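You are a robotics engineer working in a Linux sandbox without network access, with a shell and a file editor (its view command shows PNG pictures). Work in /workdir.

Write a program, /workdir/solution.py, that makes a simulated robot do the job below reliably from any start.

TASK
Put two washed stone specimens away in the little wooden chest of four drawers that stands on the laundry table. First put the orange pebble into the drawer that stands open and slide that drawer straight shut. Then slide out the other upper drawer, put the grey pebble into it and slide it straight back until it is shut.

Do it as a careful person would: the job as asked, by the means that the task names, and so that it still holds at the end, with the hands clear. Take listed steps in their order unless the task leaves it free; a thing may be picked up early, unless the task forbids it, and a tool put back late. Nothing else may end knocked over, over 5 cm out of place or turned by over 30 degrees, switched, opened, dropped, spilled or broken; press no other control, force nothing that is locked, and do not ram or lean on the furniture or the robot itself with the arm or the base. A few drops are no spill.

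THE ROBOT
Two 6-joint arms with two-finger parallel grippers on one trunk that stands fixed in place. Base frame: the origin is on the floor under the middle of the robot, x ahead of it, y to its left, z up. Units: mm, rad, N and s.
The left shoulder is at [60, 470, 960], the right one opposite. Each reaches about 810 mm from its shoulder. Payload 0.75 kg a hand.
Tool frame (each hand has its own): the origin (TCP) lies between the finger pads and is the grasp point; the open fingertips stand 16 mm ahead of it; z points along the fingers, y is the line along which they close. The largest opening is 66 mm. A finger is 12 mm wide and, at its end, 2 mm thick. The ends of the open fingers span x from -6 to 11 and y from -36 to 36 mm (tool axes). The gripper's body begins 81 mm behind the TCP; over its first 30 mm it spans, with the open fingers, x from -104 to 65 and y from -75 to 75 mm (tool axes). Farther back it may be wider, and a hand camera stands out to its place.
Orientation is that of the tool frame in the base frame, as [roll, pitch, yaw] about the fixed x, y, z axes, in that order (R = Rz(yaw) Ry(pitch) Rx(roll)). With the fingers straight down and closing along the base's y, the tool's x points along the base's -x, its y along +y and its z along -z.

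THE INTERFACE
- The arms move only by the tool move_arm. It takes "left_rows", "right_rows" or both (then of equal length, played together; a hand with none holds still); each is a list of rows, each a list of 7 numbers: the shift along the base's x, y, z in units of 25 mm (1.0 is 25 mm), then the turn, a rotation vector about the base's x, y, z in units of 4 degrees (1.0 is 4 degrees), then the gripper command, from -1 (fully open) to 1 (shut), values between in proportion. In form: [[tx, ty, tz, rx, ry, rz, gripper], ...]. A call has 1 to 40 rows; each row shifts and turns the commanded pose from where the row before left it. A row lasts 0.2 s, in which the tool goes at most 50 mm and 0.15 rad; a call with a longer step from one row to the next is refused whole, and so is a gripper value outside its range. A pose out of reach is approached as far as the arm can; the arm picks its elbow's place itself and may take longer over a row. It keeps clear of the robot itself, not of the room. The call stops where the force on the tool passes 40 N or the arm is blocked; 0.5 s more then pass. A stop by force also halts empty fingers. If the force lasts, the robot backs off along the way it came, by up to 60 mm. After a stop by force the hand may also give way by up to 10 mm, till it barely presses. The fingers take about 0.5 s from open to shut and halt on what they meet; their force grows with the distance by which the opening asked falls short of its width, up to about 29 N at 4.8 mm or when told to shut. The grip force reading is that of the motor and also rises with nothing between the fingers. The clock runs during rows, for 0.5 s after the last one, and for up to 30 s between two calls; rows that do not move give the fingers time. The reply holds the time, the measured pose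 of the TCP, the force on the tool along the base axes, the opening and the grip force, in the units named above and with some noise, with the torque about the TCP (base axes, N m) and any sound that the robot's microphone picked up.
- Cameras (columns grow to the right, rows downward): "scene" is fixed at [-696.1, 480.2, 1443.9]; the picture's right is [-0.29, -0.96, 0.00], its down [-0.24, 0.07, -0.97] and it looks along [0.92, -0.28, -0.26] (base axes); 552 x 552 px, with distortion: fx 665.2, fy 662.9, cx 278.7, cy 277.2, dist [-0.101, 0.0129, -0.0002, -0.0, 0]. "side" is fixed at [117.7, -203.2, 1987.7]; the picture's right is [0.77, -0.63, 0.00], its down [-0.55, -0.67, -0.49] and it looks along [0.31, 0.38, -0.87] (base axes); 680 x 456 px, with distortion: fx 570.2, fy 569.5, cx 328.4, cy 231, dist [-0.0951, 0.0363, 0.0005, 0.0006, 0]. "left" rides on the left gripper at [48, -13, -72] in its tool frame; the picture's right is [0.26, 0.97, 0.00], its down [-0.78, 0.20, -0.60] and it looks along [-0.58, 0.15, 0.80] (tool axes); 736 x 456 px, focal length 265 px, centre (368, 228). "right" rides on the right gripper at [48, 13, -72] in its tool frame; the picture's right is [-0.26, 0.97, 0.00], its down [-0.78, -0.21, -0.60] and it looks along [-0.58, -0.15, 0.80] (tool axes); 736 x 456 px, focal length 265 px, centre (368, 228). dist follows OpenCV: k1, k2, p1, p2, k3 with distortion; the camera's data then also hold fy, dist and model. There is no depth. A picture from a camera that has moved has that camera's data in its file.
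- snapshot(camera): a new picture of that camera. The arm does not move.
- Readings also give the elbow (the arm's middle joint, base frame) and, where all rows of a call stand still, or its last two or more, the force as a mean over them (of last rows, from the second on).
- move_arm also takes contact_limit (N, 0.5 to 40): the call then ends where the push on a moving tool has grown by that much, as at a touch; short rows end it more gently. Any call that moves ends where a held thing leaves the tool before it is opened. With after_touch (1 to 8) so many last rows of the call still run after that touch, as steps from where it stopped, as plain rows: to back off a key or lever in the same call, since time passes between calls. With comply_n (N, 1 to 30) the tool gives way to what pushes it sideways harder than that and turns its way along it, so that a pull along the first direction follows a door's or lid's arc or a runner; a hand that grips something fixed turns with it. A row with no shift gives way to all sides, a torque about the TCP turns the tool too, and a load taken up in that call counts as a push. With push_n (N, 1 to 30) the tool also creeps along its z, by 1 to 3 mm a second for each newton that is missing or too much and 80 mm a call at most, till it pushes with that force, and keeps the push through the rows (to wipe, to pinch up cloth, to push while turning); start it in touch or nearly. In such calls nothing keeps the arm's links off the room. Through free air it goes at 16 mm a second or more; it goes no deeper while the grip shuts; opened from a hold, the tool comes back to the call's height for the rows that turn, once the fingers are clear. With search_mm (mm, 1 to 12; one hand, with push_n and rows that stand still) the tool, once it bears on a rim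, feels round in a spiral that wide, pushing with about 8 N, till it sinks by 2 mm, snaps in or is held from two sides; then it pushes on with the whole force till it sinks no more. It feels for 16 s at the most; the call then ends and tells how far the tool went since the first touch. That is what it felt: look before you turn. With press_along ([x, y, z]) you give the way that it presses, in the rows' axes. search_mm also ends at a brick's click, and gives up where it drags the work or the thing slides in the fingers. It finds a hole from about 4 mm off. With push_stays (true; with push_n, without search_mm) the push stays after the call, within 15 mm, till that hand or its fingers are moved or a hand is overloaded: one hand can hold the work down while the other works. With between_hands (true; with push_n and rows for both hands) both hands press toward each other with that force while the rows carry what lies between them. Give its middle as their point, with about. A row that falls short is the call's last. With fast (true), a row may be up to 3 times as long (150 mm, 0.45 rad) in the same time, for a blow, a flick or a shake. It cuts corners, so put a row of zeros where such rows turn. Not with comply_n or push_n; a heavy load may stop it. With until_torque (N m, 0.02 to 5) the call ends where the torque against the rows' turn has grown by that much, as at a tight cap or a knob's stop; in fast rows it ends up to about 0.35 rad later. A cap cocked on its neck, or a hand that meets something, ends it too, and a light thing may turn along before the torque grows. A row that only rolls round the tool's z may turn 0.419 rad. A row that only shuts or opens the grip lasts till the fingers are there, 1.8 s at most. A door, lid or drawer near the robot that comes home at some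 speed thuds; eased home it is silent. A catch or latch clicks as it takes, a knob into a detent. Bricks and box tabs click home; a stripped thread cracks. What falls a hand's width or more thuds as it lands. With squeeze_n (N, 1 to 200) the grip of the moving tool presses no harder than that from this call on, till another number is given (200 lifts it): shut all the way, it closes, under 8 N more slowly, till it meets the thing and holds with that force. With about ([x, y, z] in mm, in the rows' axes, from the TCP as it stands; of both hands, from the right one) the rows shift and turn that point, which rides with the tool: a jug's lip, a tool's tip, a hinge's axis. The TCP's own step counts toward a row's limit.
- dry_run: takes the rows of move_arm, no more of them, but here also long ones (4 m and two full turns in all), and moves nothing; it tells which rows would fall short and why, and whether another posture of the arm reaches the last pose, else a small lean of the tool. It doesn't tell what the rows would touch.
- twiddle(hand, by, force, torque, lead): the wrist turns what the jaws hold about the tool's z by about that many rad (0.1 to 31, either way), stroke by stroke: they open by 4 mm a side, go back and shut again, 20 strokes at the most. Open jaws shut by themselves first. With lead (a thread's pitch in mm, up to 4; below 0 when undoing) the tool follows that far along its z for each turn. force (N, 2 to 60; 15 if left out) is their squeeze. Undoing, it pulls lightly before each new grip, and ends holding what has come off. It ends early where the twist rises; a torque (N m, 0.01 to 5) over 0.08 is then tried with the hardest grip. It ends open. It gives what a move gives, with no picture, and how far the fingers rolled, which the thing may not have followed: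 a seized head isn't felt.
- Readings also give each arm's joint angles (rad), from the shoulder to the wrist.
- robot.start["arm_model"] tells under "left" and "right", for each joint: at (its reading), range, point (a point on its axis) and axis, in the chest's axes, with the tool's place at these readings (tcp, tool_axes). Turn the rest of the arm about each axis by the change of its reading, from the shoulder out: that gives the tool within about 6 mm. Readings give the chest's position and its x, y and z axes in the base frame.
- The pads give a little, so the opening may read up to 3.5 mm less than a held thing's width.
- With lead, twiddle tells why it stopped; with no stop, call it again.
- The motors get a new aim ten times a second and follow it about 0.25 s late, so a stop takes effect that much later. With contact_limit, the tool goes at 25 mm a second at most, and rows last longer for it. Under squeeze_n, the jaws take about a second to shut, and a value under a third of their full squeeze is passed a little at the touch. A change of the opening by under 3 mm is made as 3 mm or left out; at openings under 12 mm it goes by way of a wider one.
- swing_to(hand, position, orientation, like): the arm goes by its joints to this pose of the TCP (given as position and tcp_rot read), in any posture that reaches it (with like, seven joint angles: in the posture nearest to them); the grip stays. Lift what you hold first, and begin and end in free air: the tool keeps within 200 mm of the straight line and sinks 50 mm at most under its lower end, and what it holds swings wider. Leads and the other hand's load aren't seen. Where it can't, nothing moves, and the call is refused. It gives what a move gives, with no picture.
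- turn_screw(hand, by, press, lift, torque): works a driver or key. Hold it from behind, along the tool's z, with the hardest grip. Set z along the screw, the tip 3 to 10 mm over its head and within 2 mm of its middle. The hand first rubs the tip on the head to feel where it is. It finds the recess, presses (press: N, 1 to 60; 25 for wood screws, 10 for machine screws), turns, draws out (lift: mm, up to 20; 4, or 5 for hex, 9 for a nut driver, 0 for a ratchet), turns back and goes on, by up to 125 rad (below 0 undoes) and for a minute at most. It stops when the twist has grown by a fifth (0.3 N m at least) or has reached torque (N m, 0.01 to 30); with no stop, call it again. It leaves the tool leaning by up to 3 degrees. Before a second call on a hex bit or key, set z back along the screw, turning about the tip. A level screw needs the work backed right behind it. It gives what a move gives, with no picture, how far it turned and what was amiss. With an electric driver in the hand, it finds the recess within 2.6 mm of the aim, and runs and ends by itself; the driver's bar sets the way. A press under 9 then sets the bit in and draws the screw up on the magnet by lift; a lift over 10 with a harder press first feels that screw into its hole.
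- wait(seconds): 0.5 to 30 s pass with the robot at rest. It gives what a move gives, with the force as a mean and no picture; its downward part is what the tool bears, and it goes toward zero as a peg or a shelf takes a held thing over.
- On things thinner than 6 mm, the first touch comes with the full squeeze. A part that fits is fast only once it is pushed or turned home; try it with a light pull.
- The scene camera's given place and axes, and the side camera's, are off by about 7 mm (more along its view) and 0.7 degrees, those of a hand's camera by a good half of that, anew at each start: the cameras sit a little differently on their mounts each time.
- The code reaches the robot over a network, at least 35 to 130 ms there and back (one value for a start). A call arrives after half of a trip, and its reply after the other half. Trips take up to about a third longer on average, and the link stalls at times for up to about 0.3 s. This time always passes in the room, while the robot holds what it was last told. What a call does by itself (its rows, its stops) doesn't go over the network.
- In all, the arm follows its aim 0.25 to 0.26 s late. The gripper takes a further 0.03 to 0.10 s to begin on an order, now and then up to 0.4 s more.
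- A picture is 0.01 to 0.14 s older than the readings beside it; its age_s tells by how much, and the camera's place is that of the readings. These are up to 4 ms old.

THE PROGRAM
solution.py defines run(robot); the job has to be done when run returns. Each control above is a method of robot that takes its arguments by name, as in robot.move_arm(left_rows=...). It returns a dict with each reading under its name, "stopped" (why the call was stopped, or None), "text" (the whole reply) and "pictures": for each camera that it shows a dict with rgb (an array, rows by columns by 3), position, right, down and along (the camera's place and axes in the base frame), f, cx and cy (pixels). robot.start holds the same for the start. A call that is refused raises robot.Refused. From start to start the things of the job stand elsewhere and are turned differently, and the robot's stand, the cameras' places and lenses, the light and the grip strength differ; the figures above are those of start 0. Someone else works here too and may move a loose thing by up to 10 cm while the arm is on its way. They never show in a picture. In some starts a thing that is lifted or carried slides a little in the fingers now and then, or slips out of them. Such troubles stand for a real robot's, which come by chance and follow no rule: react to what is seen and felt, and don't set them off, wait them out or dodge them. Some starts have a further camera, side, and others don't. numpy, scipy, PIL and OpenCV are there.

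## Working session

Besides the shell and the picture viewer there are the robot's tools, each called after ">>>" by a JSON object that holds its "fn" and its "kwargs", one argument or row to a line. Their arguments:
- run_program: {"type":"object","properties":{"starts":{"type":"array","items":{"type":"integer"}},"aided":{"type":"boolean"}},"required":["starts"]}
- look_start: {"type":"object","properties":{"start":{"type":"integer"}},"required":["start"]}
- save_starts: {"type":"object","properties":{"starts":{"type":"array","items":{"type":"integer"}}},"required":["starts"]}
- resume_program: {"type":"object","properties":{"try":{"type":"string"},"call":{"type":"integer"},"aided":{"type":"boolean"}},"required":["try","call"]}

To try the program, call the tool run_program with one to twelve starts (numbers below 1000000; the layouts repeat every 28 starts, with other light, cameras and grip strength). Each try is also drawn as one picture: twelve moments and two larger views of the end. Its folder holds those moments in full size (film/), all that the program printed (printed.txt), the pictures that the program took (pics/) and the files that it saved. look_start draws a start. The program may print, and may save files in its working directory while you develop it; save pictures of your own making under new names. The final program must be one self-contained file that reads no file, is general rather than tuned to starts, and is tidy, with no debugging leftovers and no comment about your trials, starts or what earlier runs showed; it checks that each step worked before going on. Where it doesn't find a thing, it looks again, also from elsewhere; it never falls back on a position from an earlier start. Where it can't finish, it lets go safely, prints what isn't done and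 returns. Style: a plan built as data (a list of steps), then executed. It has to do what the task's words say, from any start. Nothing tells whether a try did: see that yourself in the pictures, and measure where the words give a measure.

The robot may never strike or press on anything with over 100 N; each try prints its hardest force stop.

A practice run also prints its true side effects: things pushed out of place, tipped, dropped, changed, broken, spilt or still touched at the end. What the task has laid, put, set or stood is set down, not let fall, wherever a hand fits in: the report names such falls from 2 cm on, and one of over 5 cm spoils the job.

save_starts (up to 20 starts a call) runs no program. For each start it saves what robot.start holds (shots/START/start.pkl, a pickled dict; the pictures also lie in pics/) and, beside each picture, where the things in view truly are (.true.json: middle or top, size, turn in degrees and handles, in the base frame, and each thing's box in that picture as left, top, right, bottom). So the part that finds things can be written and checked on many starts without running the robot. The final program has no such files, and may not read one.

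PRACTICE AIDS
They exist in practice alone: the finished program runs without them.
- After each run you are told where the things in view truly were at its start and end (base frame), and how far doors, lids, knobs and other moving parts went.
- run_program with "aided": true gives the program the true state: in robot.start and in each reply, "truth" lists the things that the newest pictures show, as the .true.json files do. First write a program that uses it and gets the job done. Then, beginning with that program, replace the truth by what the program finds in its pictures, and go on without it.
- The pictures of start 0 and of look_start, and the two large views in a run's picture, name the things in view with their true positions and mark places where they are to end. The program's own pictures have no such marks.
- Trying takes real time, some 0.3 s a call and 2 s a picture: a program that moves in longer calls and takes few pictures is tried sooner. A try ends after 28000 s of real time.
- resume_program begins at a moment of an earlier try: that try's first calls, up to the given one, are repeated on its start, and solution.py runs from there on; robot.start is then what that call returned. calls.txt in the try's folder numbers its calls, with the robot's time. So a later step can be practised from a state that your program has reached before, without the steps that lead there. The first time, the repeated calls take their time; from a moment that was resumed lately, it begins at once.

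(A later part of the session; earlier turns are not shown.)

>>> {"fn": "run_program", "kwargs": {
  "starts": [91,97,105,108,94,86,89,92,95,96,100,103]
}}

```text
start 91: the program ran to its end; ended at 371 s after 170 calls; force stops 0; side effects: none; picture: runs/015_start91/film.png
truly, at the start (base frame, mm): agate pebble middle [510.0, -97.0, 910.0], turned 29.0 degrees; upper right drawer of the little chest top [553.0, 66.0, 980.0], turned -90.0 degrees; little chest upper right drawer middle [552.0, 66.0, 1001.0], slid to 55.0 (shut 0.0, open 55.0); little chest upper left drawer middle [607.0, 173.0, 1001.0], slid to 0.0 (shut 0.0, open 55.0); granite pebble middle [401.0, 330.0, 915.0], turned -8.0 degrees; spray bottle trigger middle [350.0, -403.0, 1125.0], turned to -0.0 degrees (shut 0.0, open 20.0); spray bottle middle [350.0, -440.0, 1035.0], turned -90.0 degrees; fuse box cover middle [330.0, 634.0, 1357.0], turned to -0.0 degrees (shut 0.0, open 100.0); fuse box sockets breaker middle [258.0, 655.0, 1379.0], turned to 28.0 degrees (shut -28.0, open 28.0); fuse box main breaker middle [214.0, 650.0, 1381.0], turned to 28.0 degrees (shut -28.0, open 28.0); iron heat dial middle [650.0, -315.0, 979.0], turned to 0.0 degrees (shut 0.0, open 270.0); mussel shell middle [489.0, -190.0, 910.0], turned -90.0 degrees; iron middle [650.0, -300.0, 976.0], turned -90.0 degrees
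truly, at the end (base frame, mm): agate pebble middle [604.0, 52.0, 990.0], turned 49.0 degrees; upper right drawer of the little chest top [611.0, 62.0, 980.0], turned -89.0 degrees; little chest upper right drawer middle [610.0, 62.0, 1001.0], slid to 0.0 (shut 0.0, open 55.0); little chest upper left drawer middle [609.0, 169.0, 1001.0], slid to 0.0 (shut 0.0, open 55.0); granite pebble middle [621.0, 168.0, 994.0], turned -12.0 degrees; upper left drawer of the little chest top [610.0, 169.0, 980.0], turned -89.0 degrees; spray bottle trigger middle [350.0, -403.0, 1125.0], turned to -0.0 degrees (shut 0.0, open 20.0); spray bottle middle [350.0, -440.0, 1035.0], turned -90.0 degrees; fuse box cover middle [330.0, 634.0, 1357.0], turned to -0.0 degrees (shut 0.0, open 100.0); fuse box sockets breaker middle [258.0, 655.0, 1379.0], turned to 28.0 degrees (shut -28.0, open 28.0); fuse box main breaker middle [214.0, 650.0, 1381.0], turned to 28.0 degrees (shut -28.0, open 28.0)
truly, parts that move: little chest upper right drawer slides from 0 (shut) to 55 (open) mm: 55 at the start, -0 to 55 on the way, 0 at the end; little chest upper left drawer slides from 0 (shut) to 55 (open) mm: 0 at the start, 0 to 55 on the way, 0 at the end; spray bottle trigger turns from 0 (shut) to 20 (open) degrees: -0 at the start, -0 to -0 on the way, -0 at the end; fuse box cover turns from 0 (shut) to 100 (open) degrees: -0 at the start, -0 to -0 on the way, -0 at the end; fuse box sockets breaker turns from -28 (shut) to 28 (open) degrees: 28 at the start, 28 to 28 on the way, 28 at the end; fuse box main breaker turns from -28 (shut) to 28 (open) degrees: 28 at the start, 28 to 28 on the way, 28 at the end; iron heat dial turns from 0 (shut) to 270 (open) degrees: 0 at the start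, 0 to 0 on the way, 0 at the end; little chest lower left drawer slides from 0 (shut) to 55 (open) mm: 0 at the start, 0 to 0 on the way, 0 at the end
Done: both pebbles are in their drawers, and the drawers are shut.
real 1398 s

start 97: the program ran to its end; ended at 351 s after 160 calls; force stops 0; side effects: none; picture: runs/015_start97/film.png
truly, at the start (base frame, mm): agate pebble middle [361.0, -184.0, 910.0], turned 145.0 degrees; upper right drawer of the little chest top [603.0, 166.0, 980.0], turned -90.0 degrees; little chest upper right drawer middle [602.0, 166.0, 1001.0], slid to 55.0 (shut 0.0, open 55.0); little chest upper left drawer middle [657.0, 273.0, 1001.0], slid to 0.0 (shut 0.0, open 55.0); granite pebble middle [541.0, 250.0, 915.0], turned -113.0 degrees; upper left drawer of the little chest top [658.0, 273.0, 980.0], turned -90.0 degrees; spray bottle trigger middle [400.0, -303.0, 1125.0], turned to -0.0 degrees (shut 0.0, open 20.0); spray bottle middle [400.0, -340.0, 1035.0], turned -90.0 degrees; laundry table left drawer middle [466.0, 432.0, 798.0], slid to 0.0 (shut 0.0, open 270.0); mussel shell middle [539.0, -185.0, 910.0], turned -90.0 degrees
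truly, at the end (base frame, mm): agate pebble middle [654.0, 157.0, 990.0], turned -155.0 degrees; upper right drawer of the little chest top [660.0, 164.0, 980.0], turned -89.0 degrees; little chest upper right drawer middle [659.0, 164.0, 1001.0], slid to 0.0 (shut 0.0, open 55.0); little chest upper left drawer middle [656.0, 271.0, 1001.0], slid to 0.0 (shut 0.0, open 55.0); granite pebble middle [637.0, 252.0, 998.0], turned 104.0 degrees; upper left drawer of the little chest top [657.0, 271.0, 980.0], turned -89.0 degrees; spray bottle trigger middle [400.0, -303.0, 1125.0], turned to -0.0 degrees (shut 0.0, open 20.0); spray bottle middle [400.0, -340.0, 1035.0], turned -90.0 degrees; mussel shell middle [539.0, -185.0, 910.0], turned -90.0 degrees
truly, parts that move: little chest upper right drawer slides from 0 (shut) to 55 (open) mm: 55 at the start, -0 to 55 on the way, 0 at the end; little chest upper left drawer slides from 0 (shut) to 55 (open) mm: 0 at the start, 0 to 55 on the way, 0 at the end; spray bottle trigger turns from 0 (shut) to 20 (open) degrees: -0 at the start, -0 to -0 on the way, -0 at the end; laundry table left drawer slides from 0 (shut) to 270 (open) mm: 0 at the start, 0 to 0 on the way, 0 at the end; little chest lower left drawer slides from 0 (shut) to 55 (open) mm: 0 at the start, 0 to 0 on the way, 0 at the end; little chest lower right drawer slides from 0 (shut) to 55 (open) mm: 0 at the start, 0 to 0 on the way, 0 at the end; laundry table right drawer slides from 0 (shut) to 270 (open) mm: 0 at the start, 0 to 0 on the way, 0 at the end; iron heat dial turns from 0 (shut) to 270 (open) degrees: 0 at the start, 0 to 0 on the way, 0 at the end
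Done: both pebbles are in their drawers, and the drawers are shut.
real 1305 s

start 105: the program ran to its end; ended at 383 s after 181 calls; force stops 0; side effects: none; picture: runs/015_start105/film.png
truly, at the start (base frame, mm): agate pebble middle [365.0, 9.0, 910.0], turned -150.0 degrees; upper right drawer of the little chest top [603.0, -34.0, 980.0], turned -90.0 degrees; little chest upper right drawer middle [602.0, -34.0, 1001.0], slid to 55.0 (shut 0.0, open 55.0); little chest upper left drawer middle [657.0, 73.0, 1001.0], slid to 0.0 (shut 0.0, open 55.0); granite pebble middle [450.0, 123.0, 915.0], turned -141.0 degrees; upper left drawer of the little chest top [658.0, 73.0, 980.0], turned -90.0 degrees; spray bottle trigger middle [400.0, -503.0, 1125.0], turned to -0.0 degrees (shut 0.0, open 20.0); spray bottle middle [400.0, -540.0, 1035.0], turned -90.0 degrees; fuse box cover middle [380.0, 534.0, 1357.0], turned to -0.0 degrees (shut 0.0, open 100.0); fuse box lights breaker middle [290.0, 555.0, 1379.0], turned to 28.0 degrees (shut -28.0, open 28.0); fuse box main breaker middle [264.0, 550.0, 1381.0], turned to 28.0 degrees (shut -28.0, open 28.0); iron heat dial middle [700.0, -415.0, 979.0], turned to 0.0 degrees (shut 0.0, open 270.0)
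truly, at the end (base frame, mm): little chest upper right drawer middle [659.0, -35.0, 1001.0], slid to 0.1 (shut 0.0, open 55.0); little chest upper left drawer middle [659.0, 72.0, 1001.0], slid to 0.1 (shut 0.0, open 55.0); granite pebble middle [673.0, 64.0, 994.0], turned -53.0 degrees; upper left drawer of the little chest top [660.0, 72.0, 980.0], turned -90.0 degrees; spray bottle trigger middle [400.0, -503.0, 1125.0], turned to -0.0 degrees (shut 0.0, open 20.0); fuse box main breaker middle [264.0, 550.0, 1381.0], turned to 28.0 degrees (shut -28.0, open 28.0); fuse box lights breaker middle [290.0, 555.0, 1379.0], turned to 28.0 degrees (shut -28.0, open 28.0); fuse box cover middle [380.0, 534.0, 1357.0], turned to -0.0 degrees (shut 0.0, open 100.0); spray bottle middle [400.0, -540.0, 1035.0], turned -90.0 degrees
truly, parts that move: little chest upper right drawer slides from 0 (shut) to 55 (open) mm: 55 at the start, -0 to 55 on the way, 0.1 at the end; little chest upper left drawer slides from 0 (shut) to 55 (open) mm: 0 at the start, 0 to 54.4 on the way, 0.1 at the end; spray bottle trigger turns from 0 (shut) to 20 (open) degrees: -0 at the start, -0 to -0 on the way, -0 at the end; fuse box cover turns from 0 (shut) to 100 (open) degrees: -0 at the start, -0 to -0 on the way, -0 at the end; fuse box lights breaker turns from -28 (shut) to 28 (open) degrees: 28 at the start, 28 to 28 on the way, 28 at the end; fuse box main breaker turns from -28 (shut) to 28 (open) degrees: 28 at the start, 28 to 28 on the way, 28 at the end; iron heat dial turns from 0 (shut) to 270 (open) degrees: 0 at the start, 0 to 0 on the way, 0 at the end; little chest lower left drawer slides from 0 (shut) to 55 (open) mm: 0 at the start, 0 to 0 on the way, 0 at the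 end
Done: both pebbles are in their drawers, and the drawers are shut.
real 1491 s

start 108: the program ran to its end; ended at 409 s after 191 calls; force stops 0; side effects: none; picture: runs/015_start108/film.png
truly, at the start (base frame, mm): agate pebble middle [506.0, 114.0, 910.0], turned -26.0 degrees; upper right drawer of the little chest top [553.0, 116.0, 980.0], turned -90.0 degrees; little chest upper right drawer middle [552.0, 116.0, 1001.0], slid to 55.0 (shut 0.0, open 55.0); little chest upper left drawer middle [607.0, 223.0, 1001.0], slid to 0.0 (shut 0.0, open 55.0); granite pebble middle [316.0, 309.0, 915.0], turned -91.0 degrees; upper left drawer of the little chest top [608.0, 223.0, 980.0], turned -90.0 degrees; spray bottle trigger middle [350.0, -353.0, 1125.0], turned to -0.0 degrees (shut 0.0, open 20.0); spray bottle middle [350.0, -390.0, 1035.0], turned -90.0 degrees; little chest middle [613.0, 170.0, 975.0], turned -90.0 degrees; iron heat dial middle [650.0, -265.0, 979.0], turned to 0.0 degrees (shut 0.0, open 270.0); little chest lower left drawer middle [607.0, 223.0, 933.0], slid to 0.0 (shut 0.0, open 55.0)
truly, at the end (base frame, mm): agate pebble middle [597.0, 111.0, 990.0], turned -16.0 degrees; upper right drawer of the little chest top [611.0, 114.0, 980.0], turned -89.0 degrees; little chest upper right drawer middle [610.0, 114.0, 1001.0], slid to 0.0 (shut 0.0, open 55.0); little chest upper left drawer middle [609.0, 221.0, 1001.0], slid to 0.0 (shut 0.0, open 55.0); granite pebble middle [605.0, 222.0, 994.0], turned -41.0 degrees; upper left drawer of the little chest top [609.0, 221.0, 980.0], turned -89.0 degrees; spray bottle trigger middle [350.0, -353.0, 1125.0], turned to -0.0 degrees (shut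 0.0, open 20.0); spray bottle middle [350.0, -390.0, 1035.0], turned -90.0 degrees
truly, parts that move: little chest upper right drawer slides from 0 (shut) to 55 (open) mm: 55 at the start, -0 to 55 on the way, 0 at the end; little chest upper left drawer slides from 0 (shut) to 55 (open) mm: 0 at the start, 0 to 53.1 on the way, 0 at the end; spray bottle trigger turns from 0 (shut) to 20 (open) degrees: -0 at the start, -0 to -0 on the way, -0 at the end; iron heat dial turns from 0 (shut) to 270 (open) degrees: 0 at the start, 0 to 0 on the way, 0 at the end; little chest lower left drawer slides from 0 (shut) to 55 (open) mm: 0 at the start, 0 to 0 on the way, 0 at the end; little chest lower right drawer slides from 0 (shut) to 55 (open) mm: 0 at the start, 0 to 0 on the way, 0 at the end; laundry table left drawer slides from 0 (shut) to 270 (open) mm: 0 at the start, 0 to 0 on the way, 0 at the end; laundry table right drawer slides from 0 (shut) to 270 (open) mm: 0 at the start, 0 to 0 on the way, 0 at the end
put the orange pebble into the open drawer: the orange pebble is no longer where it was seen
put the orange pebble into the open drawer: the orange pebble is no longer where it was seen
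put the orange pebble into the open drawer: the orange pebble is no longer where it was seen
Done: both pebbles are in their drawers, and the drawers are shut.
real 1554 s

start 94: the program ran to its end; ended at 379 s after 175 calls; force stops 0; side effects: none; picture: runs/015_start94/film.png
truly, at the start (base frame, mm): agate pebble middle [366.0, -41.0, 910.0], turned 28.0 degrees; upper right drawer of the little chest top [553.0, 66.0, 980.0], turned -90.0 degrees; little chest upper right drawer middle [552.0, 66.0, 1001.0], slid to 55.0 (shut 0.0, open 55.0); little chest upper left drawer middle [607.0, 173.0, 1001.0], slid to 0.0 (shut 0.0, open 55.0); granite pebble middle [423.0, 448.0, 915.0], turned 81.0 degrees; spray bottle trigger middle [350.0, -403.0, 1125.0], turned to -0.0 degrees (shut 0.0, open 20.0); spray bottle middle [350.0, -440.0, 1035.0], turned -90.0 degrees; fuse box cover middle [330.0, 634.0, 1357.0], turned to -0.0 degrees (shut 0.0, open 100.0); fuse box lights breaker middle [240.0, 655.0, 1379.0], turned to 28.0 degrees (shut -28.0, open 28.0); fuse box main breaker middle [214.0, 650.0, 1381.0], turned to 28.0 degrees (shut -28.0, open 28.0); iron heat dial middle [650.0, -315.0, 979.0], turned to 0.0 degrees (shut 0.0, open 270.0); iron middle [650.0, -300.0, 976.0], turned -90.0 degrees
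truly, at the end (base frame, mm): agate pebble middle [611.0, 53.0, 990.0], turned 73.0 degrees; upper right drawer of the little chest top [611.0, 62.0, 980.0], turned -89.0 degrees; little chest upper right drawer middle [611.0, 62.0, 1001.0], slid to 0.0 (shut 0.0, open 55.0); little chest upper left drawer middle [609.0, 169.0, 1001.0], slid to 0.0 (shut 0.0, open 55.0); granite pebble middle [617.0, 164.0, 994.0], turned 167.0 degrees; spray bottle trigger middle [350.0, -403.0, 1125.0], turned to -0.0 degrees (shut 0.0, open 20.0); spray bottle middle [350.0, -440.0, 1035.0], turned -90.0 degrees; fuse box cover middle [330.0, 634.0, 1357.0], turned to -0.0 degrees (shut 0.0, open 100.0); fuse box lights breaker middle [240.0, 655.0, 1379.0], turned to 28.0 degrees (shut -28.0, open 28.0); fuse box main breaker middle [214.0, 650.0, 1381.0], turned to 28.0 degrees (shut -28.0, open 28.0)
truly, parts that move: little chest upper right drawer slides from 0 (shut) to 55 (open) mm: 55 at the start, -0 to 55 on the way, 0 at the end; little chest upper left drawer slides from 0 (shut) to 55 (open) mm: 0 at the start, 0 to 54.8 on the way, 0 at the end; spray bottle trigger turns from 0 (shut) to 20 (open) degrees: -0 at the start, -0 to -0 on the way, -0 at the end; fuse box cover turns from 0 (shut) to 100 (open) degrees: -0 at the start, -0 to -0 on the way, -0 at the end; fuse box lights breaker turns from -28 (shut) to 28 (open) degrees: 28 at the start, 28 to 28 on the way, 28 at the end; fuse box main breaker turns from -28 (shut) to 28 (open) degrees: 28 at the start, 28 to 28 on the way, 28 at the end; iron heat dial turns from 0 (shut) to 270 (open) degrees: 0 at the start, 0 to 0 on the way, 0 at the end; little chest lower left drawer slides from 0 (shut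) to 55 (open) mm: 0 at the start, 0 to 0 on the way, 0 at the end
Done: both pebbles are in their drawers, and the drawers are shut.
real 1496 s

start 86: the program ran to its end; ended at 398 s after 191 calls; force stops 0; side effects: none; picture: runs/015_start86/film.png
truly, at the start (base frame, mm): agate pebble middle [428.0, 90.0, 910.0], turned 108.0 degrees; upper right drawer of the little chest top [553.0, 66.0, 980.0], turned -90.0 degrees; little chest upper right drawer middle [552.0, 66.0, 1001.0], slid to 55.0 (shut 0.0, open 55.0); little chest upper left drawer middle [607.0, 173.0, 1001.0], slid to 0.0 (shut 0.0, open 55.0); granite pebble middle [282.0, 307.0, 915.0], turned 39.0 degrees; upper left drawer of the little chest top [608.0, 173.0, 980.0], turned -90.0 degrees; spray bottle trigger middle [350.0, -403.0, 1125.0], turned to -0.0 degrees (shut 0.0, open 20.0); spray bottle middle [350.0, -440.0, 1035.0], turned -90.0 degrees; laundry table left drawer middle [416.0, 332.0, 798.0], slid to 0.0 (shut 0.0, open 270.0); iron heat dial middle [650.0, -315.0, 979.0], turned to 0.0 degrees (shut 0.0, open 270.0); mussel shell middle [421.0, -128.0, 910.0], turned -90.0 degrees; iron middle [650.0, -300.0, 976.0], turned -90.0 degrees
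truly, at the end (base frame, mm): agate pebble middle [613.0, 47.0, 990.0], turned -78.0 degrees; upper right drawer of the little chest top [609.0, 62.0, 980.0], turned -90.0 degrees; little chest upper right drawer middle [608.0, 62.0, 1001.0], slid to 0.1 (shut 0.0, open 55.0); little chest upper left drawer middle [608.0, 169.0, 1001.0], slid to -0.0 (shut 0.0, open 55.0); granite pebble middle [610.0, 166.0, 994.0], turned -17.0 degrees; upper left drawer of the little chest top [609.0, 169.0, 980.0], turned -90.0 degrees; spray bottle trigger middle [350.0, -403.0, 1125.0], turned to -0.0 degrees (shut 0.0, open 20.0); spray bottle middle [350.0, -440.0, 1035.0], turned -90.0 degrees
truly, parts that move: little chest upper right drawer slides from 0 (shut) to 55 (open) mm: 55 at the start, -0 to 55 on the way, 0.1 at the end; little chest upper left drawer slides from 0 (shut) to 55 (open) mm: 0 at the start, 0 to 54.1 on the way, -0 at the end; spray bottle trigger turns from 0 (shut) to 20 (open) degrees: -0 at the start, -0 to -0 on the way, -0 at the end; laundry table left drawer slides from 0 (shut) to 270 (open) mm: 0 at the start, 0 to 0 on the way, 0 at the end; iron heat dial turns from 0 (shut) to 270 (open) degrees: 0 at the start, 0 to 0 on the way, 0 at the end; little chest lower left drawer slides from 0 (shut) to 55 (open) mm: 0 at the start, 0 to 0 on the way, 0 at the end; little chest lower right drawer slides from 0 (shut) to 55 (open) mm: 0 at the start, 0 to 0 on the way, 0 at the end; laundry table right drawer slides from 0 (shut) to 270 (open) mm: 0 at the start, 0 to 0 on the way, 0 at the end
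  STOP call 22 stopped in row 8 (left hand): the held thing left the tool; the commanded pose is now the measured one
put the orange pebble into the open drawer: the orange pebble slipped out
Done: both pebbles are in their drawers, and the drawers are shut.
real 1541 s

start 89: the program ran to its end; ended at 487 s after 271 calls; force stops 0; side effects: none; picture: runs/015_start89/film.png
truly, at the start (base frame, mm): agate pebble middle [271.0, -139.0, 910.0], turned -154.0 degrees; upper right drawer of the little chest top [553.0, 16.0, 980.0], turned -90.0 degrees; little chest upper right drawer middle [552.0, 16.0, 1001.0], slid to 55.0 (shut 0.0, open 55.0); little chest upper left drawer middle [607.0, 123.0, 1001.0], slid to 0.0 (shut 0.0, open 55.0); granite pebble middle [325.0, 302.0, 915.0], turned 108.0 degrees; spray bottle trigger middle [350.0, -453.0, 1125.0], turned to -0.0 degrees (shut 0.0, open 20.0); spray bottle middle [350.0, -490.0, 1035.0], turned -90.0 degrees; fuse box cover middle [330.0, 584.0, 1357.0], turned to -0.0 degrees (shut 0.0, open 100.0); fuse box sockets breaker middle [258.0, 605.0, 1379.0], turned to 28.0 degrees (shut -28.0, open 28.0); fuse box lights breaker middle [240.0, 605.0, 1379.0], turned to 28.0 degrees (shut -28.0, open 28.0); fuse box main breaker middle [214.0, 600.0, 1381.0], turned to 28.0 degrees (shut -28.0, open 28.0); mussel shell middle [391.0, -178.0, 910.0], turned -90.0 degrees; iron heat dial middle [650.0, -365.0, 979.0], turned to 0.0 degrees (shut 0.0, open 270.0); laundry table left drawer middle [416.0, 282.0, 798.0], slid to 0.0 (shut 0.0, open 270.0); iron middle [650.0, -350.0, 976.0], turned -90.0 degrees
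truly, at the end (base frame, mm): upper right drawer of the little chest top [607.0, 17.0, 980.0], turned -90.0 degrees; little chest upper right drawer middle [607.0, 17.0, 1001.0], slid to 0.0 (shut 0.0, open 55.0); little chest upper left drawer middle [607.0, 124.0, 1001.0], slid to 0.1 (shut 0.0, open 55.0); granite pebble middle [625.0, 116.0, 994.0], turned 159.0 degrees; upper left drawer of the little chest top [608.0, 124.0, 980.0], turned -90.0 degrees; spray bottle trigger middle [350.0, -453.0, 1125.0], turned to -0.0 degrees (shut 0.0, open 20.0); fuse box cover middle [330.0, 584.0, 1357.0], turned to -0.0 degrees (shut 0.0, open 100.0); fuse box sockets breaker middle [258.0, 605.0, 1379.0], turned to 28.0 degrees (shut -28.0, open 28.0); fuse box lights breaker middle [240.0, 605.0, 1379.0], turned to 28.0 degrees (shut -28.0, open 28.0); fuse box main breaker middle [214.0, 600.0, 1381.0], turned to 28.0 degrees (shut -28.0, open 28.0); spray bottle middle [350.0, -490.0, 1035.0], turned -90.0 degrees; mussel shell middle [391.0, -178.0, 910.0], turned -90.0 degrees
truly, parts that move: little chest upper right drawer slides from 0 (shut) to 55 (open) mm: 55 at the start, -0 to 55 on the way, 0 at the end; little chest upper left drawer slides from 0 (shut) to 55 (open) mm: 0 at the start, 0 to 54.7 on the way, 0.1 at the end; spray bottle trigger turns from 0 (shut) to 20 (open) degrees: -0 at the start, -0 to -0 on the way, -0 at the end; fuse box cover turns from 0 (shut) to 100 (open) degrees: -0 at the start, -0 to -0 on the way, -0 at the end; fuse box sockets breaker turns from -28 (shut) to 28 (open) degrees: 28 at the start, 28 to 28 on the way, 28 at the end; fuse box lights breaker turns from -28 (shut) to 28 (open) degrees: 28 at the start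, 28 to 28 on the way, 28 at the end; fuse box main breaker turns from -28 (shut) to 28 (open) degrees: 28 at the start, 28 to 28 on the way, 28 at the end; iron heat dial turns from 0 (shut) to 270 (open) degrees: 0 at the start, 0 to 0 on the way, 0 at the end
put the grey pebble into it: the grey pebble is no longer where it was seen
put the grey pebble into it: the grey pebble is no longer where it was seen
put the grey pebble into it: the grey pebble is no longer where it was seen
put the grey pebble into it: the grey pebble is no longer where it was seen
put the grey pebble into it: the grey pebble is no longer where it was seen
put the grey pebble into it: the grey pebble is no longer where it was seen
Done: both pebbles are in their drawers, and the drawers are shut.
real 1826 s

start 92: the program ran to its end; ended at 156 s after 104 calls; force stops 0; side effects: none; picture: runs/015_start92/film.png
truly, at the start (base frame, mm): agate pebble middle [441.0, -20.0, 910.0], turned 118.0 degrees; upper right drawer of the little chest top [553.0, 16.0, 980.0], turned -90.0 degrees; little chest upper right drawer middle [552.0, 16.0, 1001.0], slid to 55.0 (shut 0.0, open 55.0); little chest upper left drawer middle [607.0, 123.0, 1001.0], slid to 0.0 (shut 0.0, open 55.0); granite pebble middle [356.0, 67.0, 915.0], turned 97.0 degrees; upper left drawer of the little chest top [608.0, 123.0, 980.0], turned -90.0 degrees; spray bottle trigger middle [350.0, -453.0, 1125.0], turned to -0.0 degrees (shut 0.0, open 20.0); spray bottle middle [350.0, -490.0, 1035.0], turned -90.0 degrees; fuse box cover middle [330.0, 584.0, 1357.0], turned to -0.0 degrees (shut 0.0, open 100.0); fuse box sockets breaker middle [258.0, 605.0, 1379.0], turned to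 28.0 degrees (shut -28.0, open 28.0); fuse box lights breaker middle [240.0, 605.0, 1379.0], turned to 28.0 degrees (shut -28.0, open 28.0); fuse box main breaker middle [214.0, 600.0, 1381.0], turned to 28.0 degrees (shut -28.0, open 28.0); fuse box oven breaker middle [420.0, 605.0, 1379.0], turned to 28.0 degrees (shut -28.0, open 28.0); mussel shell middle [489.0, -219.0, 910.0], turned -90.0 degrees; iron heat dial middle [650.0, -365.0, 979.0], turned to 0.0 degrees (shut 0.0, open 270.0); laundry table left drawer middle [416.0, 282.0, 798.0], slid to 0.0 (shut 0.0, open 270.0)
truly, at the end (base frame, mm): agate pebble middle [433.0, -29.0, 910.0], turned 115.0 degrees; upper right drawer of the little chest top [553.0, 16.0, 980.0], turned -90.0 degrees; little chest upper right drawer middle [552.0, 16.0, 1001.0], slid to 55.0 (shut 0.0, open 55.0); little chest upper left drawer middle [607.0, 123.0, 1001.0], slid to 0.0 (shut 0.0, open 55.0); granite pebble middle [356.0, 67.0, 915.0], turned 97.0 degrees; upper left drawer of the little chest top [608.0, 123.0, 980.0], turned -90.0 degrees; spray bottle trigger middle [350.0, -453.0, 1125.0], turned to -0.0 degrees (shut 0.0, open 20.0); spray bottle middle [350.0, -490.0, 1035.0], turned -90.0 degrees; fuse box cover middle [330.0, 584.0, 1357.0], turned to -0.0 degrees (shut 0.0, open 100.0); fuse box sockets breaker middle [258.0, 605.0, 1379.0], turned to 28.0 degrees (shut -28.0, open 28.0); fuse box lights breaker middle [240.0, 605.0, 1379.0], turned to 28.0 degrees (shut -28.0, open 28.0); fuse box main breaker middle [214.0, 600.0, 1381.0], turned to 28.0 degrees (shut -28.0, open 28.0); fuse box oven breaker middle [420.0, 605.0, 1379.0], turned to 28.0 degrees (shut -28.0, open 28.0); mussel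 shell middle [489.0, -219.0, 910.0], turned -90.0 degrees; iron heat dial middle [650.0, -365.0, 979.0], turned to 0.0 degrees (shut 0.0, open 270.0); iron middle [650.0, -350.0, 976.0], turned -90.0 degrees
truly, parts that move: little chest upper right drawer slides from 0 (shut) to 55 (open) mm: 55 at the start, 55 to 55 on the way, 55 at the end; little chest upper left drawer slides from 0 (shut) to 55 (open) mm: 0 at the start, 0 to 0 on the way, 0 at the end; spray bottle trigger turns from 0 (shut) to 20 (open) degrees: -0 at the start, -0 to -0 on the way, -0 at the end; fuse box cover turns from 0 (shut) to 100 (open) degrees: -0 at the start, -0 to -0 on the way, -0 at the end; fuse box sockets breaker turns from -28 (shut) to 28 (open) degrees: 28 at the start, 28 to 28 on the way, 28 at the end; fuse box lights breaker turns from -28 (shut) to 28 (open) degrees: 28 at the start, 28 to 28 on the way, 28 at the end; fuse box main breaker turns from -28 (shut) to 28 (open) degrees: 28 at the start, 28 to 28 on the way, 28 at the end; fuse box oven breaker turns from -28 (shut) to 28 (open) degrees: 28 at the start, 28 to 28 on the way, 28 at the end
put the orange pebble into the open drawer: the chest was not seen where it was expected
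put the orange pebble into the open drawer: the chest was not seen where it was expected
put the orange pebble into the open drawer: the chest was not seen where it was expected
put the orange pebble into the open drawer: the chest was not seen where it was expected
put the orange pebble into the open drawer: the chest was not seen where it was expected
put the orange pebble into the open drawer: the chest was not seen where it was expected
put the orange pebble into the open drawer: the chest was not seen where it was expected
Not done: put the orange pebble into the open drawer; slide that drawer shut; see that the grey pebble is out of the other drawer's way; slide out the other upper drawer; put the grey pebble into it; slide it shut
real 691 s

start 95: the program ran to its end; ended at 351 s after 165 calls; force stops 0; side effects: none; picture: runs/015_start95/film.png
truly, at the start (base frame, mm): agate pebble middle [326.0, 27.0, 910.0], turned -27.0 degrees; upper right drawer of the little chest top [553.0, 16.0, 980.0], turned -90.0 degrees; little chest upper right drawer middle [552.0, 16.0, 1001.0], slid to 55.0 (shut 0.0, open 55.0); little chest upper left drawer middle [607.0, 123.0, 1001.0], slid to 0.0 (shut 0.0, open 55.0); granite pebble middle [531.0, 367.0, 915.0], turned 151.0 degrees; spray bottle trigger middle [350.0, -453.0, 1125.0], turned to -0.0 degrees (shut 0.0, open 20.0); spray bottle middle [350.0, -490.0, 1035.0], turned -90.0 degrees; fuse box cover middle [330.0, 584.0, 1357.0], turned to -0.0 degrees (shut 0.0, open 100.0); fuse box sockets breaker middle [258.0, 605.0, 1379.0], turned to 28.0 degrees (shut -28.0, open 28.0); fuse box main breaker middle [214.0, 600.0, 1381.0], turned to 28.0 degrees (shut -28.0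, open 28.0); fuse box oven breaker middle [420.0, 605.0, 1379.0], turned to 28.0 degrees (shut -28.0, open 28.0); iron heat dial middle [650.0, -365.0, 979.0], turned to 0.0 degrees (shut 0.0, open 270.0); iron middle [650.0, -350.0, 976.0], turned -90.0 degrees
truly, at the end (base frame, mm): agate pebble middle [617.0, 2.0, 990.0], turned -22.0 degrees; little chest upper right drawer middle [603.0, 16.0, 1001.0], slid to 1.3 (shut 0.0, open 55.0); little chest upper left drawer middle [605.0, 123.0, 1001.0], slid to -0.0 (shut 0.0, open 55.0); granite pebble middle [621.0, 116.0, 994.0], turned 151.0 degrees; spray bottle trigger middle [350.0, -453.0, 1125.0], turned to -0.0 degrees (shut 0.0, open 20.0); fuse box cover middle [330.0, 584.0, 1357.0], turned to -0.0 degrees (shut 0.0, open 100.0); spray bottle middle [350.0, -490.0, 1035.0], turned -90.0 degrees; fuse box oven breaker middle [420.0, 605.0, 1379.0], turned to 28.0 degrees (shut -28.0, open 28.0)
truly, parts that move: little chest upper right drawer slides from 0 (shut) to 55 (open) mm: 55 at the start, -0 to 55 on the way, 1.3 at the end; little chest upper left drawer slides from 0 (shut) to 55 (open) mm: 0 at the start, 0 to 54.9 on the way, -0 at the end; spray bottle trigger turns from 0 (shut) to 20 (open) degrees: -0 at the start, -0 to -0 on the way, -0 at the end; fuse box cover turns from 0 (shut) to 100 (open) degrees: -0 at the start, -0 to -0 on the way, -0 at the end; fuse box sockets breaker turns from -28 (shut) to 28 (open) degrees: 28 at the start, 28 to 28 on the way, 28 at the end; fuse box main breaker turns from -28 (shut) to 28 (open) degrees: 28 at the start, 28 to 28 on the way, 28 at the end; fuse box oven breaker turns from -28 (shut) to 28 (open) degrees: 28 at the start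, 28 to 28 on the way, 28 at the end; iron heat dial turns from 0 (shut) to 270 (open) degrees: 0 at the start, 0 to 0 on the way, 0 at the end
Done: both pebbles are in their drawers, and the drawers are shut.
real 1352 s

start 96: the program ran to its end; ended at 360 s after 167 calls; force stops 0; side effects: none; picture: runs/015_start96/film.png
truly, at the start (base frame, mm): agate pebble middle [448.0, 46.0, 910.0], turned -64.0 degrees; upper right drawer of the little chest top [553.0, 66.0, 980.0], turned -90.0 degrees; little chest upper right drawer middle [552.0, 66.0, 1001.0], slid to 55.0 (shut 0.0, open 55.0); little chest upper left drawer middle [607.0, 173.0, 1001.0], slid to 0.0 (shut 0.0, open 55.0); granite pebble middle [421.0, 336.0, 915.0], turned -52.0 degrees; spray bottle trigger middle [350.0, -403.0, 1125.0], turned to -0.0 degrees (shut 0.0, open 20.0); spray bottle middle [350.0, -440.0, 1035.0], turned -90.0 degrees; fuse box cover middle [330.0, 634.0, 1357.0], turned to -0.0 degrees (shut 0.0, open 100.0); iron heat dial middle [650.0, -315.0, 979.0], turned to 0.0 degrees (shut 0.0, open 270.0); iron middle [650.0, -300.0, 976.0], turned -90.0 degrees
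truly, at the end (base frame, mm): agate pebble middle [625.0, 58.0, 990.0], turned 140.0 degrees; upper right drawer of the little chest top [610.0, 64.0, 980.0], turned -89.0 degrees; little chest upper right drawer middle [610.0, 64.0, 1001.0], slid to 0.0 (shut 0.0, open 55.0); little chest upper left drawer middle [609.0, 171.0, 1001.0], slid to 0.0 (shut 0.0, open 55.0); granite pebble middle [622.0, 167.0, 994.0], turned -26.0 degrees; spray bottle trigger middle [350.0, -403.0, 1125.0], turned to -0.0 degrees (shut 0.0, open 20.0); spray bottle middle [350.0, -440.0, 1035.0], turned -90.0 degrees; fuse box cover middle [330.0, 634.0, 1357.0], turned to -0.0 degrees (shut 0.0, open 100.0)
truly, parts that move: little chest upper right drawer slides from 0 (shut) to 55 (open) mm: 55 at the start, -0 to 55 on the way, 0 at the end; little chest upper left drawer slides from 0 (shut) to 55 (open) mm: 0 at the start, 0 to 55 on the way, 0 at the end; spray bottle trigger turns from 0 (shut) to 20 (open) degrees: -0 at the start, -0 to -0 on the way, -0 at the end; fuse box cover turns from 0 (shut) to 100 (open) degrees: -0 at the start, -0 to -0 on the way, -0 at the end; iron heat dial turns from 0 (shut) to 270 (open) degrees: 0 at the start, 0 to 0 on the way, 0 at the end; little chest lower left drawer slides from 0 (shut) to 55 (open) mm: 0 at the start, 0 to 0 on the way, 0 at the end; little chest lower right drawer slides from 0 (shut) to 55 (open) mm: 0 at the start, 0 to 0 on the way, 0 at the end; buttons drawer slides from 0 (shut) to 122 (open) mm: 0 at the start, 0 to 0 on the way, 0 at the end
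Done: both pebbles are in their drawers, and the drawers are shut.
real 1454 s

start 100: the program ran to its end; ended at 375 s after 175 calls; force stops 0; side effects: none; picture: runs/015_start100/film.png
truly, at the start (base frame, mm): agate pebble middle [270.0, -66.0, 910.0], turned -124.0 degrees; upper right drawer of the little chest top [553.0, 116.0, 980.0], turned -90.0 degrees; little chest upper right drawer middle [552.0, 116.0, 1001.0], slid to 55.0 (shut 0.0, open 55.0); little chest upper left drawer middle [607.0, 223.0, 1001.0], slid to 0.0 (shut 0.0, open 55.0); granite pebble middle [342.0, 200.0, 915.0], turned 160.0 degrees; spray bottle trigger middle [350.0, -353.0, 1125.0], turned to -0.0 degrees (shut 0.0, open 20.0); spray bottle middle [350.0, -390.0, 1035.0], turned -90.0 degrees; little chest middle [613.0, 170.0, 975.0], turned -90.0 degrees; little chest lower left drawer middle [607.0, 223.0, 933.0], slid to 0.0 (shut 0.0, open 55.0); iron heat dial middle [650.0, -265.0, 979.0], turned to 0.0 degrees (shut 0.0, open 270.0); mussel shell middle [361.0, -78.0, 910.0], turned -90.0 degrees
truly, at the end (base frame, mm): agate pebble middle [618.0, 105.0, 990.0], turned -3.0 degrees; upper right drawer of the little chest top [609.0, 111.0, 980.0], turned -90.0 degrees; little chest upper right drawer middle [608.0, 111.0, 1001.0], slid to 0.0 (shut 0.0, open 55.0); little chest upper left drawer middle [608.0, 218.0, 1001.0], slid to 0.0 (shut 0.0, open 55.0); granite pebble middle [603.0, 215.0, 994.0], turned 150.0 degrees; spray bottle trigger middle [350.0, -353.0, 1125.0], turned to -0.0 degrees (shut 0.0, open 20.0); spray bottle middle [350.0, -390.0, 1035.0], turned -90.0 degrees
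truly, parts that move: little chest upper right drawer slides from 0 (shut) to 55 (open) mm: 55 at the start, -0 to 55 on the way, 0 at the end; little chest upper left drawer slides from 0 (shut) to 55 (open) mm: 0 at the start, 0 to 52.6 on the way, 0 at the end; spray bottle trigger turns from 0 (shut) to 20 (open) degrees: -0 at the start, -0 to -0 on the way, -0 at the end; little chest lower left drawer slides from 0 (shut) to 55 (open) mm: 0 at the start, 0 to 0 on the way, 0 at the end; iron heat dial turns from 0 (shut) to 270 (open) degrees: 0 at the start, 0 to 0 on the way, 0 at the end; little chest lower right drawer slides from 0 (shut) to 55 (open) mm: 0 at the start, 0 to 0 on the way, 0 at the end; buttons drawer slides from 0 (shut) to 122 (open) mm: 0 at the start, 0 to 0 on the way, 0 at the end; fuse box cover turns from 0 (shut) to 100 (open) degrees: -0 at the start, -0 to -0 on the way, -0 at the end
Done: both pebbles are in their drawers, and the drawers are shut.
real 1506 s

start 103: the program ran to its end; ended at 396 s after 188 calls; force stops 0; side effects: none; picture: runs/015_start103/film.png
truly, at the start (base frame, mm): agate pebble middle [463.0, -144.0, 910.0], turned 36.0 degrees; upper right drawer of the little chest top [603.0, 66.0, 980.0], turned -90.0 degrees; little chest upper right drawer middle [602.0, 66.0, 1001.0], slid to 55.0 (shut 0.0, open 55.0); little chest upper left drawer middle [657.0, 173.0, 1001.0], slid to 0.0 (shut 0.0, open 55.0); granite pebble middle [431.0, 149.0, 915.0], turned 29.0 degrees; upper left drawer of the little chest top [658.0, 173.0, 980.0], turned -90.0 degrees; spray bottle trigger middle [400.0, -403.0, 1125.0], turned to -0.0 degrees (shut 0.0, open 20.0); spray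 bottle middle [400.0, -440.0, 1035.0], turned -90.0 degrees; fuse box cover middle [380.0, 634.0, 1357.0], turned to -0.0 degrees (shut 0.0, open 100.0); fuse box sockets breaker middle [308.0, 655.0, 1379.0], turned to 28.0 degrees (shut -28.0, open 28.0); laundry table left drawer middle [466.0, 332.0, 798.0], slid to 0.0 (shut 0.0, open 270.0); mussel shell middle [539.0, -200.0, 910.0], turned -90.0 degrees
truly, at the end (base frame, mm): agate pebble middle [655.0, 55.0, 990.0], turned 77.0 degrees; upper right drawer of the little chest top [660.0, 65.0, 980.0], turned -90.0 degrees; little chest upper right drawer middle [659.0, 65.0, 1001.0], slid to 0.1 (shut 0.0, open 55.0); little chest upper left drawer middle [659.0, 172.0, 1001.0], slid to 0.0 (shut 0.0, open 55.0); granite pebble middle [668.0, 168.0, 994.0], turned -13.0 degrees; spray bottle trigger middle [400.0, -403.0, 1125.0], turned to -0.0 degrees (shut 0.0, open 20.0); spray bottle middle [400.0, -440.0, 1035.0], turned -90.0 degrees; fuse box cover middle [380.0, 634.0, 1357.0], turned to -0.0 degrees (shut 0.0, open 100.0); fuse box sockets breaker middle [308.0, 655.0, 1379.0], turned to 28.0 degrees (shut -28.0, open 28.0)
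truly, parts that move: little chest upper right drawer slides from 0 (shut) to 55 (open) mm: 55 at the start, -0 to 55 on the way, 0.1 at the end; little chest upper left drawer slides from 0 (shut) to 55 (open) mm: 0 at the start, 0 to 53.6 on the way, 0 at the end; spray bottle trigger turns from 0 (shut) to 20 (open) degrees: -0 at the start, -0 to -0 on the way, -0 at the end; fuse box cover turns from 0 (shut) to 100 (open) degrees: -0 at the start, -0 to -0 on the way, -0 at the end; fuse box sockets breaker turns from -28 (shut) to 28 (open) degrees: 28 at the start, 28 to 28 on the way, 28 at the end; laundry table left drawer slides from 0 (shut) to 270 (open) mm: 0 at the start, 0 to 0 on the way, 0 at the end; little chest lower left drawer slides from 0 (shut) to 55 (open) mm: 0 at the start, 0 to 0 on the way, 0 at the end; little chest lower right drawer slides from 0 (shut) to 55 (open) mm: 0 at the start, 0 to 0 on the way, 0 at the end
put the orange pebble into the open drawer: the orange pebble is no longer where it was seen
Done: both pebbles are in their drawers, and the drawers are shut.
real 1437 s
```

```bash
cd /workdir; cut -c1-190 runs/015_start92/trace.txt | head -48; echo; grep -n -A3 -B6 "no longer" runs/015_start89/trace.txt | cut -c1-170 | head -60
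```

```text
[  0     0s] > survey_chest 
[  0     0s]  > find_chest  left [4..(35 0)]
[  9    13s]      absorb True 3 (np.int64(214), np.float64(8.700000000000001))
[  9    13s]   - lock_chest  (view view view) [4..(35 0)] => True chest [574.3  59.7 898.1] yaw -1.1 o [-0.  54.8] dragged 0
[  9    13s]  < find_chest  left [4..(35 0)] => None chest [574.3  59.7 898.1] yaw -1.1 o [-0.  54.8]
[  9    13s] < survey_chest  => None chest [574.3  59.7 898.1] yaw -1.1 o [-0.  54.8]
[  9    13s] > stow  orange pebble open
[  9    13s]  > find_pebble  orange pebble
[ 11    19s]   - spot  view orange pebble 0.32 => stone[435.  -26.  908.1][20.  30.5 36.5]s0.91 
[ 11    19s]  < find_pebble  orange pebble => stone[435.  -26.  908.1][20.  30.5 36.5]s0.91 chest [574.3  59.7 898.1] yaw -1.1 o [-0.  54.8]
[ 11    19s]  > pick  orange pebble stone[435.  -26.  908.1][20.  30.5 36.5]s0.91 (left right)
[ 11    19s]   - plan_grasp left stone[435.  -26.  908.1][20.  30.5 36.5]  => pose[434.1 -23.1 915.1]t35 
[ 11    19s]   - plan_grasp left stone[435.  -26.  908.1][20.  30.5 36.5]  => pose[434.1 -23.1 915.1]t35 
[ 13    22s]   - spot  view orange pebble 0.10 => stone[435.2 -25.9 908.1][20.  31.6 40.8]s0.89 
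[ 13    22s]   - plan_grasp left stone[435.2 -25.9 908.1][20.  31.6 40.8]  => pose[434.3 -22.9 915.1]t35 
[ 15    24s]   - spot  view orange pebble 0.10 => stone[435.5 -25.8 908.1][20.  32.7 40.7]s0.83 
[ 21    33s]   - open_to left 0 => None lag [-1.6 -0.6 -6.   0.1  0.7  0.1] w 30.0 F [-9.5, 11.6, 10.4] q2 1.22
[ 22    36s]  < pick  orange pebble stone[435.  -26.  908.1][20.  30.5 36.5]s0.91 (left right) => left chest [574.3  59.7 898.1] yaw -1.1 o [-0.  54.8]
[ 22    36s]  > lower_into  left 1
[ 24    39s]      absorb True 1 (np.int64(201), np.float64(0.0))
[ 24    39s]   - check_chest  left => None chest [576.2  63.6 898. ] yaw -0.6 o [-0.1 54.8] dragged 0
[ 24    39s]   - descent left fall 43
[ 25    42s]   - follow left free lag [-1.1  3.3 13.3 -0.4 -1.1  0.3] w 30.0 F [-9.8, 12.6, -2.4] q2 0.69
[ 26    42s]      absorb False 1 (np.int64(11), np.float64(83.39999999999998))
[ 32    51s]      absorb True 3 (np.int64(217), np.float64(5.5))
[ 32    51s]   ! check_chest  left Trouble('the chest was not seen where it was expected')
[ 32    51s]  ! lower_into  left 1 Trouble('the chest was not seen where it was expected')
[ 32    51s] ! stow  orange pebble open Trouble('the chest was not seen where it was expected')
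[ 32    51s] > stow  orange pebble open
[ 32    51s]  - descent left fall 39
[ 32    51s]  > lower_into  left 1
[ 35    54s]      absorb True 1 (np.int64(202), np.float64(0.0))
[ 35    54s]   - check_chest  left => None chest [576.8  65.8 897.7] yaw -0.3 o [-0.2 54.7] dragged 0
[ 35    54s]   - descent left fall 41
[ 37    56s]      absorb False 1 (np.int64(13), np.float64(68.1))
[ 43    66s]      absorb True 3 (np.int64(218), np.float64(5.299999999999999))
[ 43    66s]   ! check_chest  left Trouble('the chest was not seen where it was expected')
[ 43    66s]  ! lower_into  left 1 Trouble('the chest was not seen where it was expected')
[ 43    66s] ! stow  orange pebble open Trouble('the chest was not seen where it was expected')
[ 43    66s] > stow  orange pebble open
[ 43    66s]  - descent left fall 39
[ 43    66s]  > lower_into  left 1
[ 46    69s]      absorb True 1 (np.int64(199), np.float64(0.0))
[ 46    69s]   - check_chest  left => None chest [576.8  66.9 897.6] yaw -0.2 o [-0.2 54.7] dragged 0
[ 46    69s]   - descent left fall 41
[ 47    71s]   - follow left free lag [-0.   0.1  3.9  0.2 -0.1  0.2] w 29.7 F [-19.7, 22.9, -9.2] q2 0.73
[ 48    71s]      absorb False 1 (np.int64(13), np.float64(68.79999999999998))
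[ 54    80s]      absorb True 3 (np.int64(222), np.float64(3.999999999999999))

107-[120   247s]  > pick  grey pebble stone[330.2 299.9 914.2][24.3 28.  32.4]s0.49 (left)
108-[120   247s]   - plan_grasp left stone[330.2 299.9 914.2][24.3 28.  32.4]  => pose[330.9 298.5 920.2]t0 
109-[120   247s]   - plan_grasp left stone[330.2 299.9 914.2][24.3 28.  32.4]  => pose[330.9 298.5 920.2]t0 
110-[122   250s]   - spot  view grey pebble 0.10 => stone[330.3 299.7 914.2][24.9 28.  31.6]s0.51 
111-[122   250s]   - plan_grasp left stone[330.3 299.7 914.2][24.9 28.  31.6]  => pose[331.1 298.4 920.2]t0 
112-[124   252s]   - spot  view grey pebble 0.10 => None 
113:[124   252s]  ! pick  grey pebble stone[330.2 299.9 914.2][24.3 28.  32.4]s0.49 (left) Trouble('the grey pebble is no longer where it was seen')
114:[124   252s] ! stow  grey pebble other Trouble('the grey pebble is no longer where it was seen')
115-[124   252s] > stow  grey pebble other
116-[124   252s]  > find_pebble  grey pebble
117-[127   258s]   - spot  view grey pebble 0.32 => None 
--
120-[131   261s]  > pick  grey pebble stone[330.  299.6 914.2][25.5 28.  33. ]s0.50 (left)
121-[131   261s]   - plan_grasp left stone[330.  299.6 914.2][25.5 28.  33. ]  => pose[330.7 298.3 920.2]t0 
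122-[131   261s]   - plan_grasp left stone[330.  299.6 914.2][25.5 28.  33. ]  => pose[330.7 298.3 920.2]t0 
123-[133   264s]   - spot  view grey pebble 0.10 => stone[330.3 300.  914.2][25.1 28.  31.9]s0.51 
124-[133   264s]   - plan_grasp left stone[330.3 300.  914.2][25.1 28.  31.9]  => pose[331.  298.6 920.2]t0 
125-[135   266s]   - spot  view grey pebble 0.10 => None 
126:[135   266s]  ! pick  grey pebble stone[330.  299.6 914.2][25.5 28.  33. ]s0.50 (left) Trouble('the grey pebble is no longer where it was seen')
127:[135   266s] ! stow  grey pebble other Trouble('the grey pebble is no longer where it was seen')
128-[135   266s] > stow  grey pebble other
129-[135   266s]  > find_pebble  grey pebble
130-[140   270s]   - spot  view grey pebble 0.32 => None 
--
136-[148   282s]  > pick  grey pebble stone[330.1 299.7 914.2][24.8 28.  33.3]s0.50 (left)
137-[148   282s]   - plan_grasp left stone[330.1 299.7 914.2][24.8 28.  33.3]  => pose[330.8 298.3 920.2]t0 
138-[148   282s]   - plan_grasp left stone[330.1 299.7 914.2][24.8 28.  33.3]  => pose[330.8 298.3 920.2]t0 
139-[150   285s]   - spot  view grey pebble 0.10 => stone[330.4 299.8 914.2][25.3 28.  31.9]s0.51 
140-[150   285s]   - plan_grasp left stone[330.4 299.8 914.2][25.3 28.  31.9]  => pose[331.1 298.5 920.2]t0 
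141-[152   287s]   - spot  view grey pebble 0.10 => None 
142:[152   287s]  ! pick  grey pebble stone[330.1 299.7 914.2][24.8 28.  33.3]s0.50 (left) Trouble('the grey pebble is no longer where it was seen')
143:[152   287s] ! stow  grey pebble other Trouble('the grey pebble is no longer where it was seen')
144-[152   287s] > stow  grey pebble other
145-[152   287s]  > find_pebble  grey pebble
146-[157   291s]   - spot  view grey pebble 0.32 => None 
--
152-[165   304s]  > pick  grey pebble stone[330.6 299.9 914.2][24.  28.  33.6]s0.47 (left)
153-[165   304s]   - plan_grasp left stone[330.6 299.9 914.2][24.  28.  33.6]  => pose[331.3 298.6 920.2]t0 
154-[165   304s]   - plan_grasp left stone[330.6 299.9 914.2][24.  28.  33.6]  => pose[331.3 298.6 920.2]t0 
155-[167   307s]   - spot  view grey pebble 0.10 => stone[330.1 299.8 914.2][25.3 28.  31.2]s0.50 
156-[167   307s]   - plan_grasp left stone[330.1 299.8 914.2][25.3 28.  31.2]  => pose[330.9 298.6 920.2]t0 
157-[169   308s]   - spot  view grey pebble 0.10 => None 
158:[169   308s]  ! pick  grey pebble stone[330.6 299.9 914.2][24.  28.  33.6]s0.47 (left) Trouble('the grey pebble is no longer where it was seen')
159:[169   308s] ! stow  grey pebble other Trouble('the grey pebble is no longer where it was seen')
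160-[169   308s] > stow  grey pebble other
161-[169   308s]  > find_pebble  grey pebble
162-[174   313s]   - spot  view grey pebble 0.32 => None 
--
168-[182   325s]  > pick  grey pebble stone[329.9 300.  914.2][25.3 28.  32.9]s0.47 (left)
169-[182   325s]   - plan_grasp left stone[329.9 300.  914.2][25.3 28.  32.9]  => pose[330.6 298.7 920.2]t0 
170-[182   325s]   - plan_grasp left stone[329.9 300.  914.2][25.3 28.  32.9]  => pose[330.6 298.7 920.2]t0 
171-[184   328s]   - spot  view grey pebble 0.10 => stone[330.1 299.9 914.2][25. 28. 32.]s0.50 
172-[184   328s]   - plan_grasp left stone[330.1 299.9 914.2][25. 28. 32.]  => pose[331.  298.6 920.2]t0 
173-[186   330s]   - spot  view grey pebble 0.10 => None 
174:[186   330s]  ! pick  grey pebble stone[329.9 300.  914.2][25.3 28.  32.9]s0.47 (left) Trouble('the grey pebble is no longer where it was seen')
175:[186   330s] ! stow  grey pebble other Trouble('the grey pebble is no longer where it was seen')
176-[186   330s] > stow  grey pebble other
177-[186   330s]  > find_pebble  grey pebble
178-[191   334s]   - spot  view grey pebble 0.32 => None 
--
```

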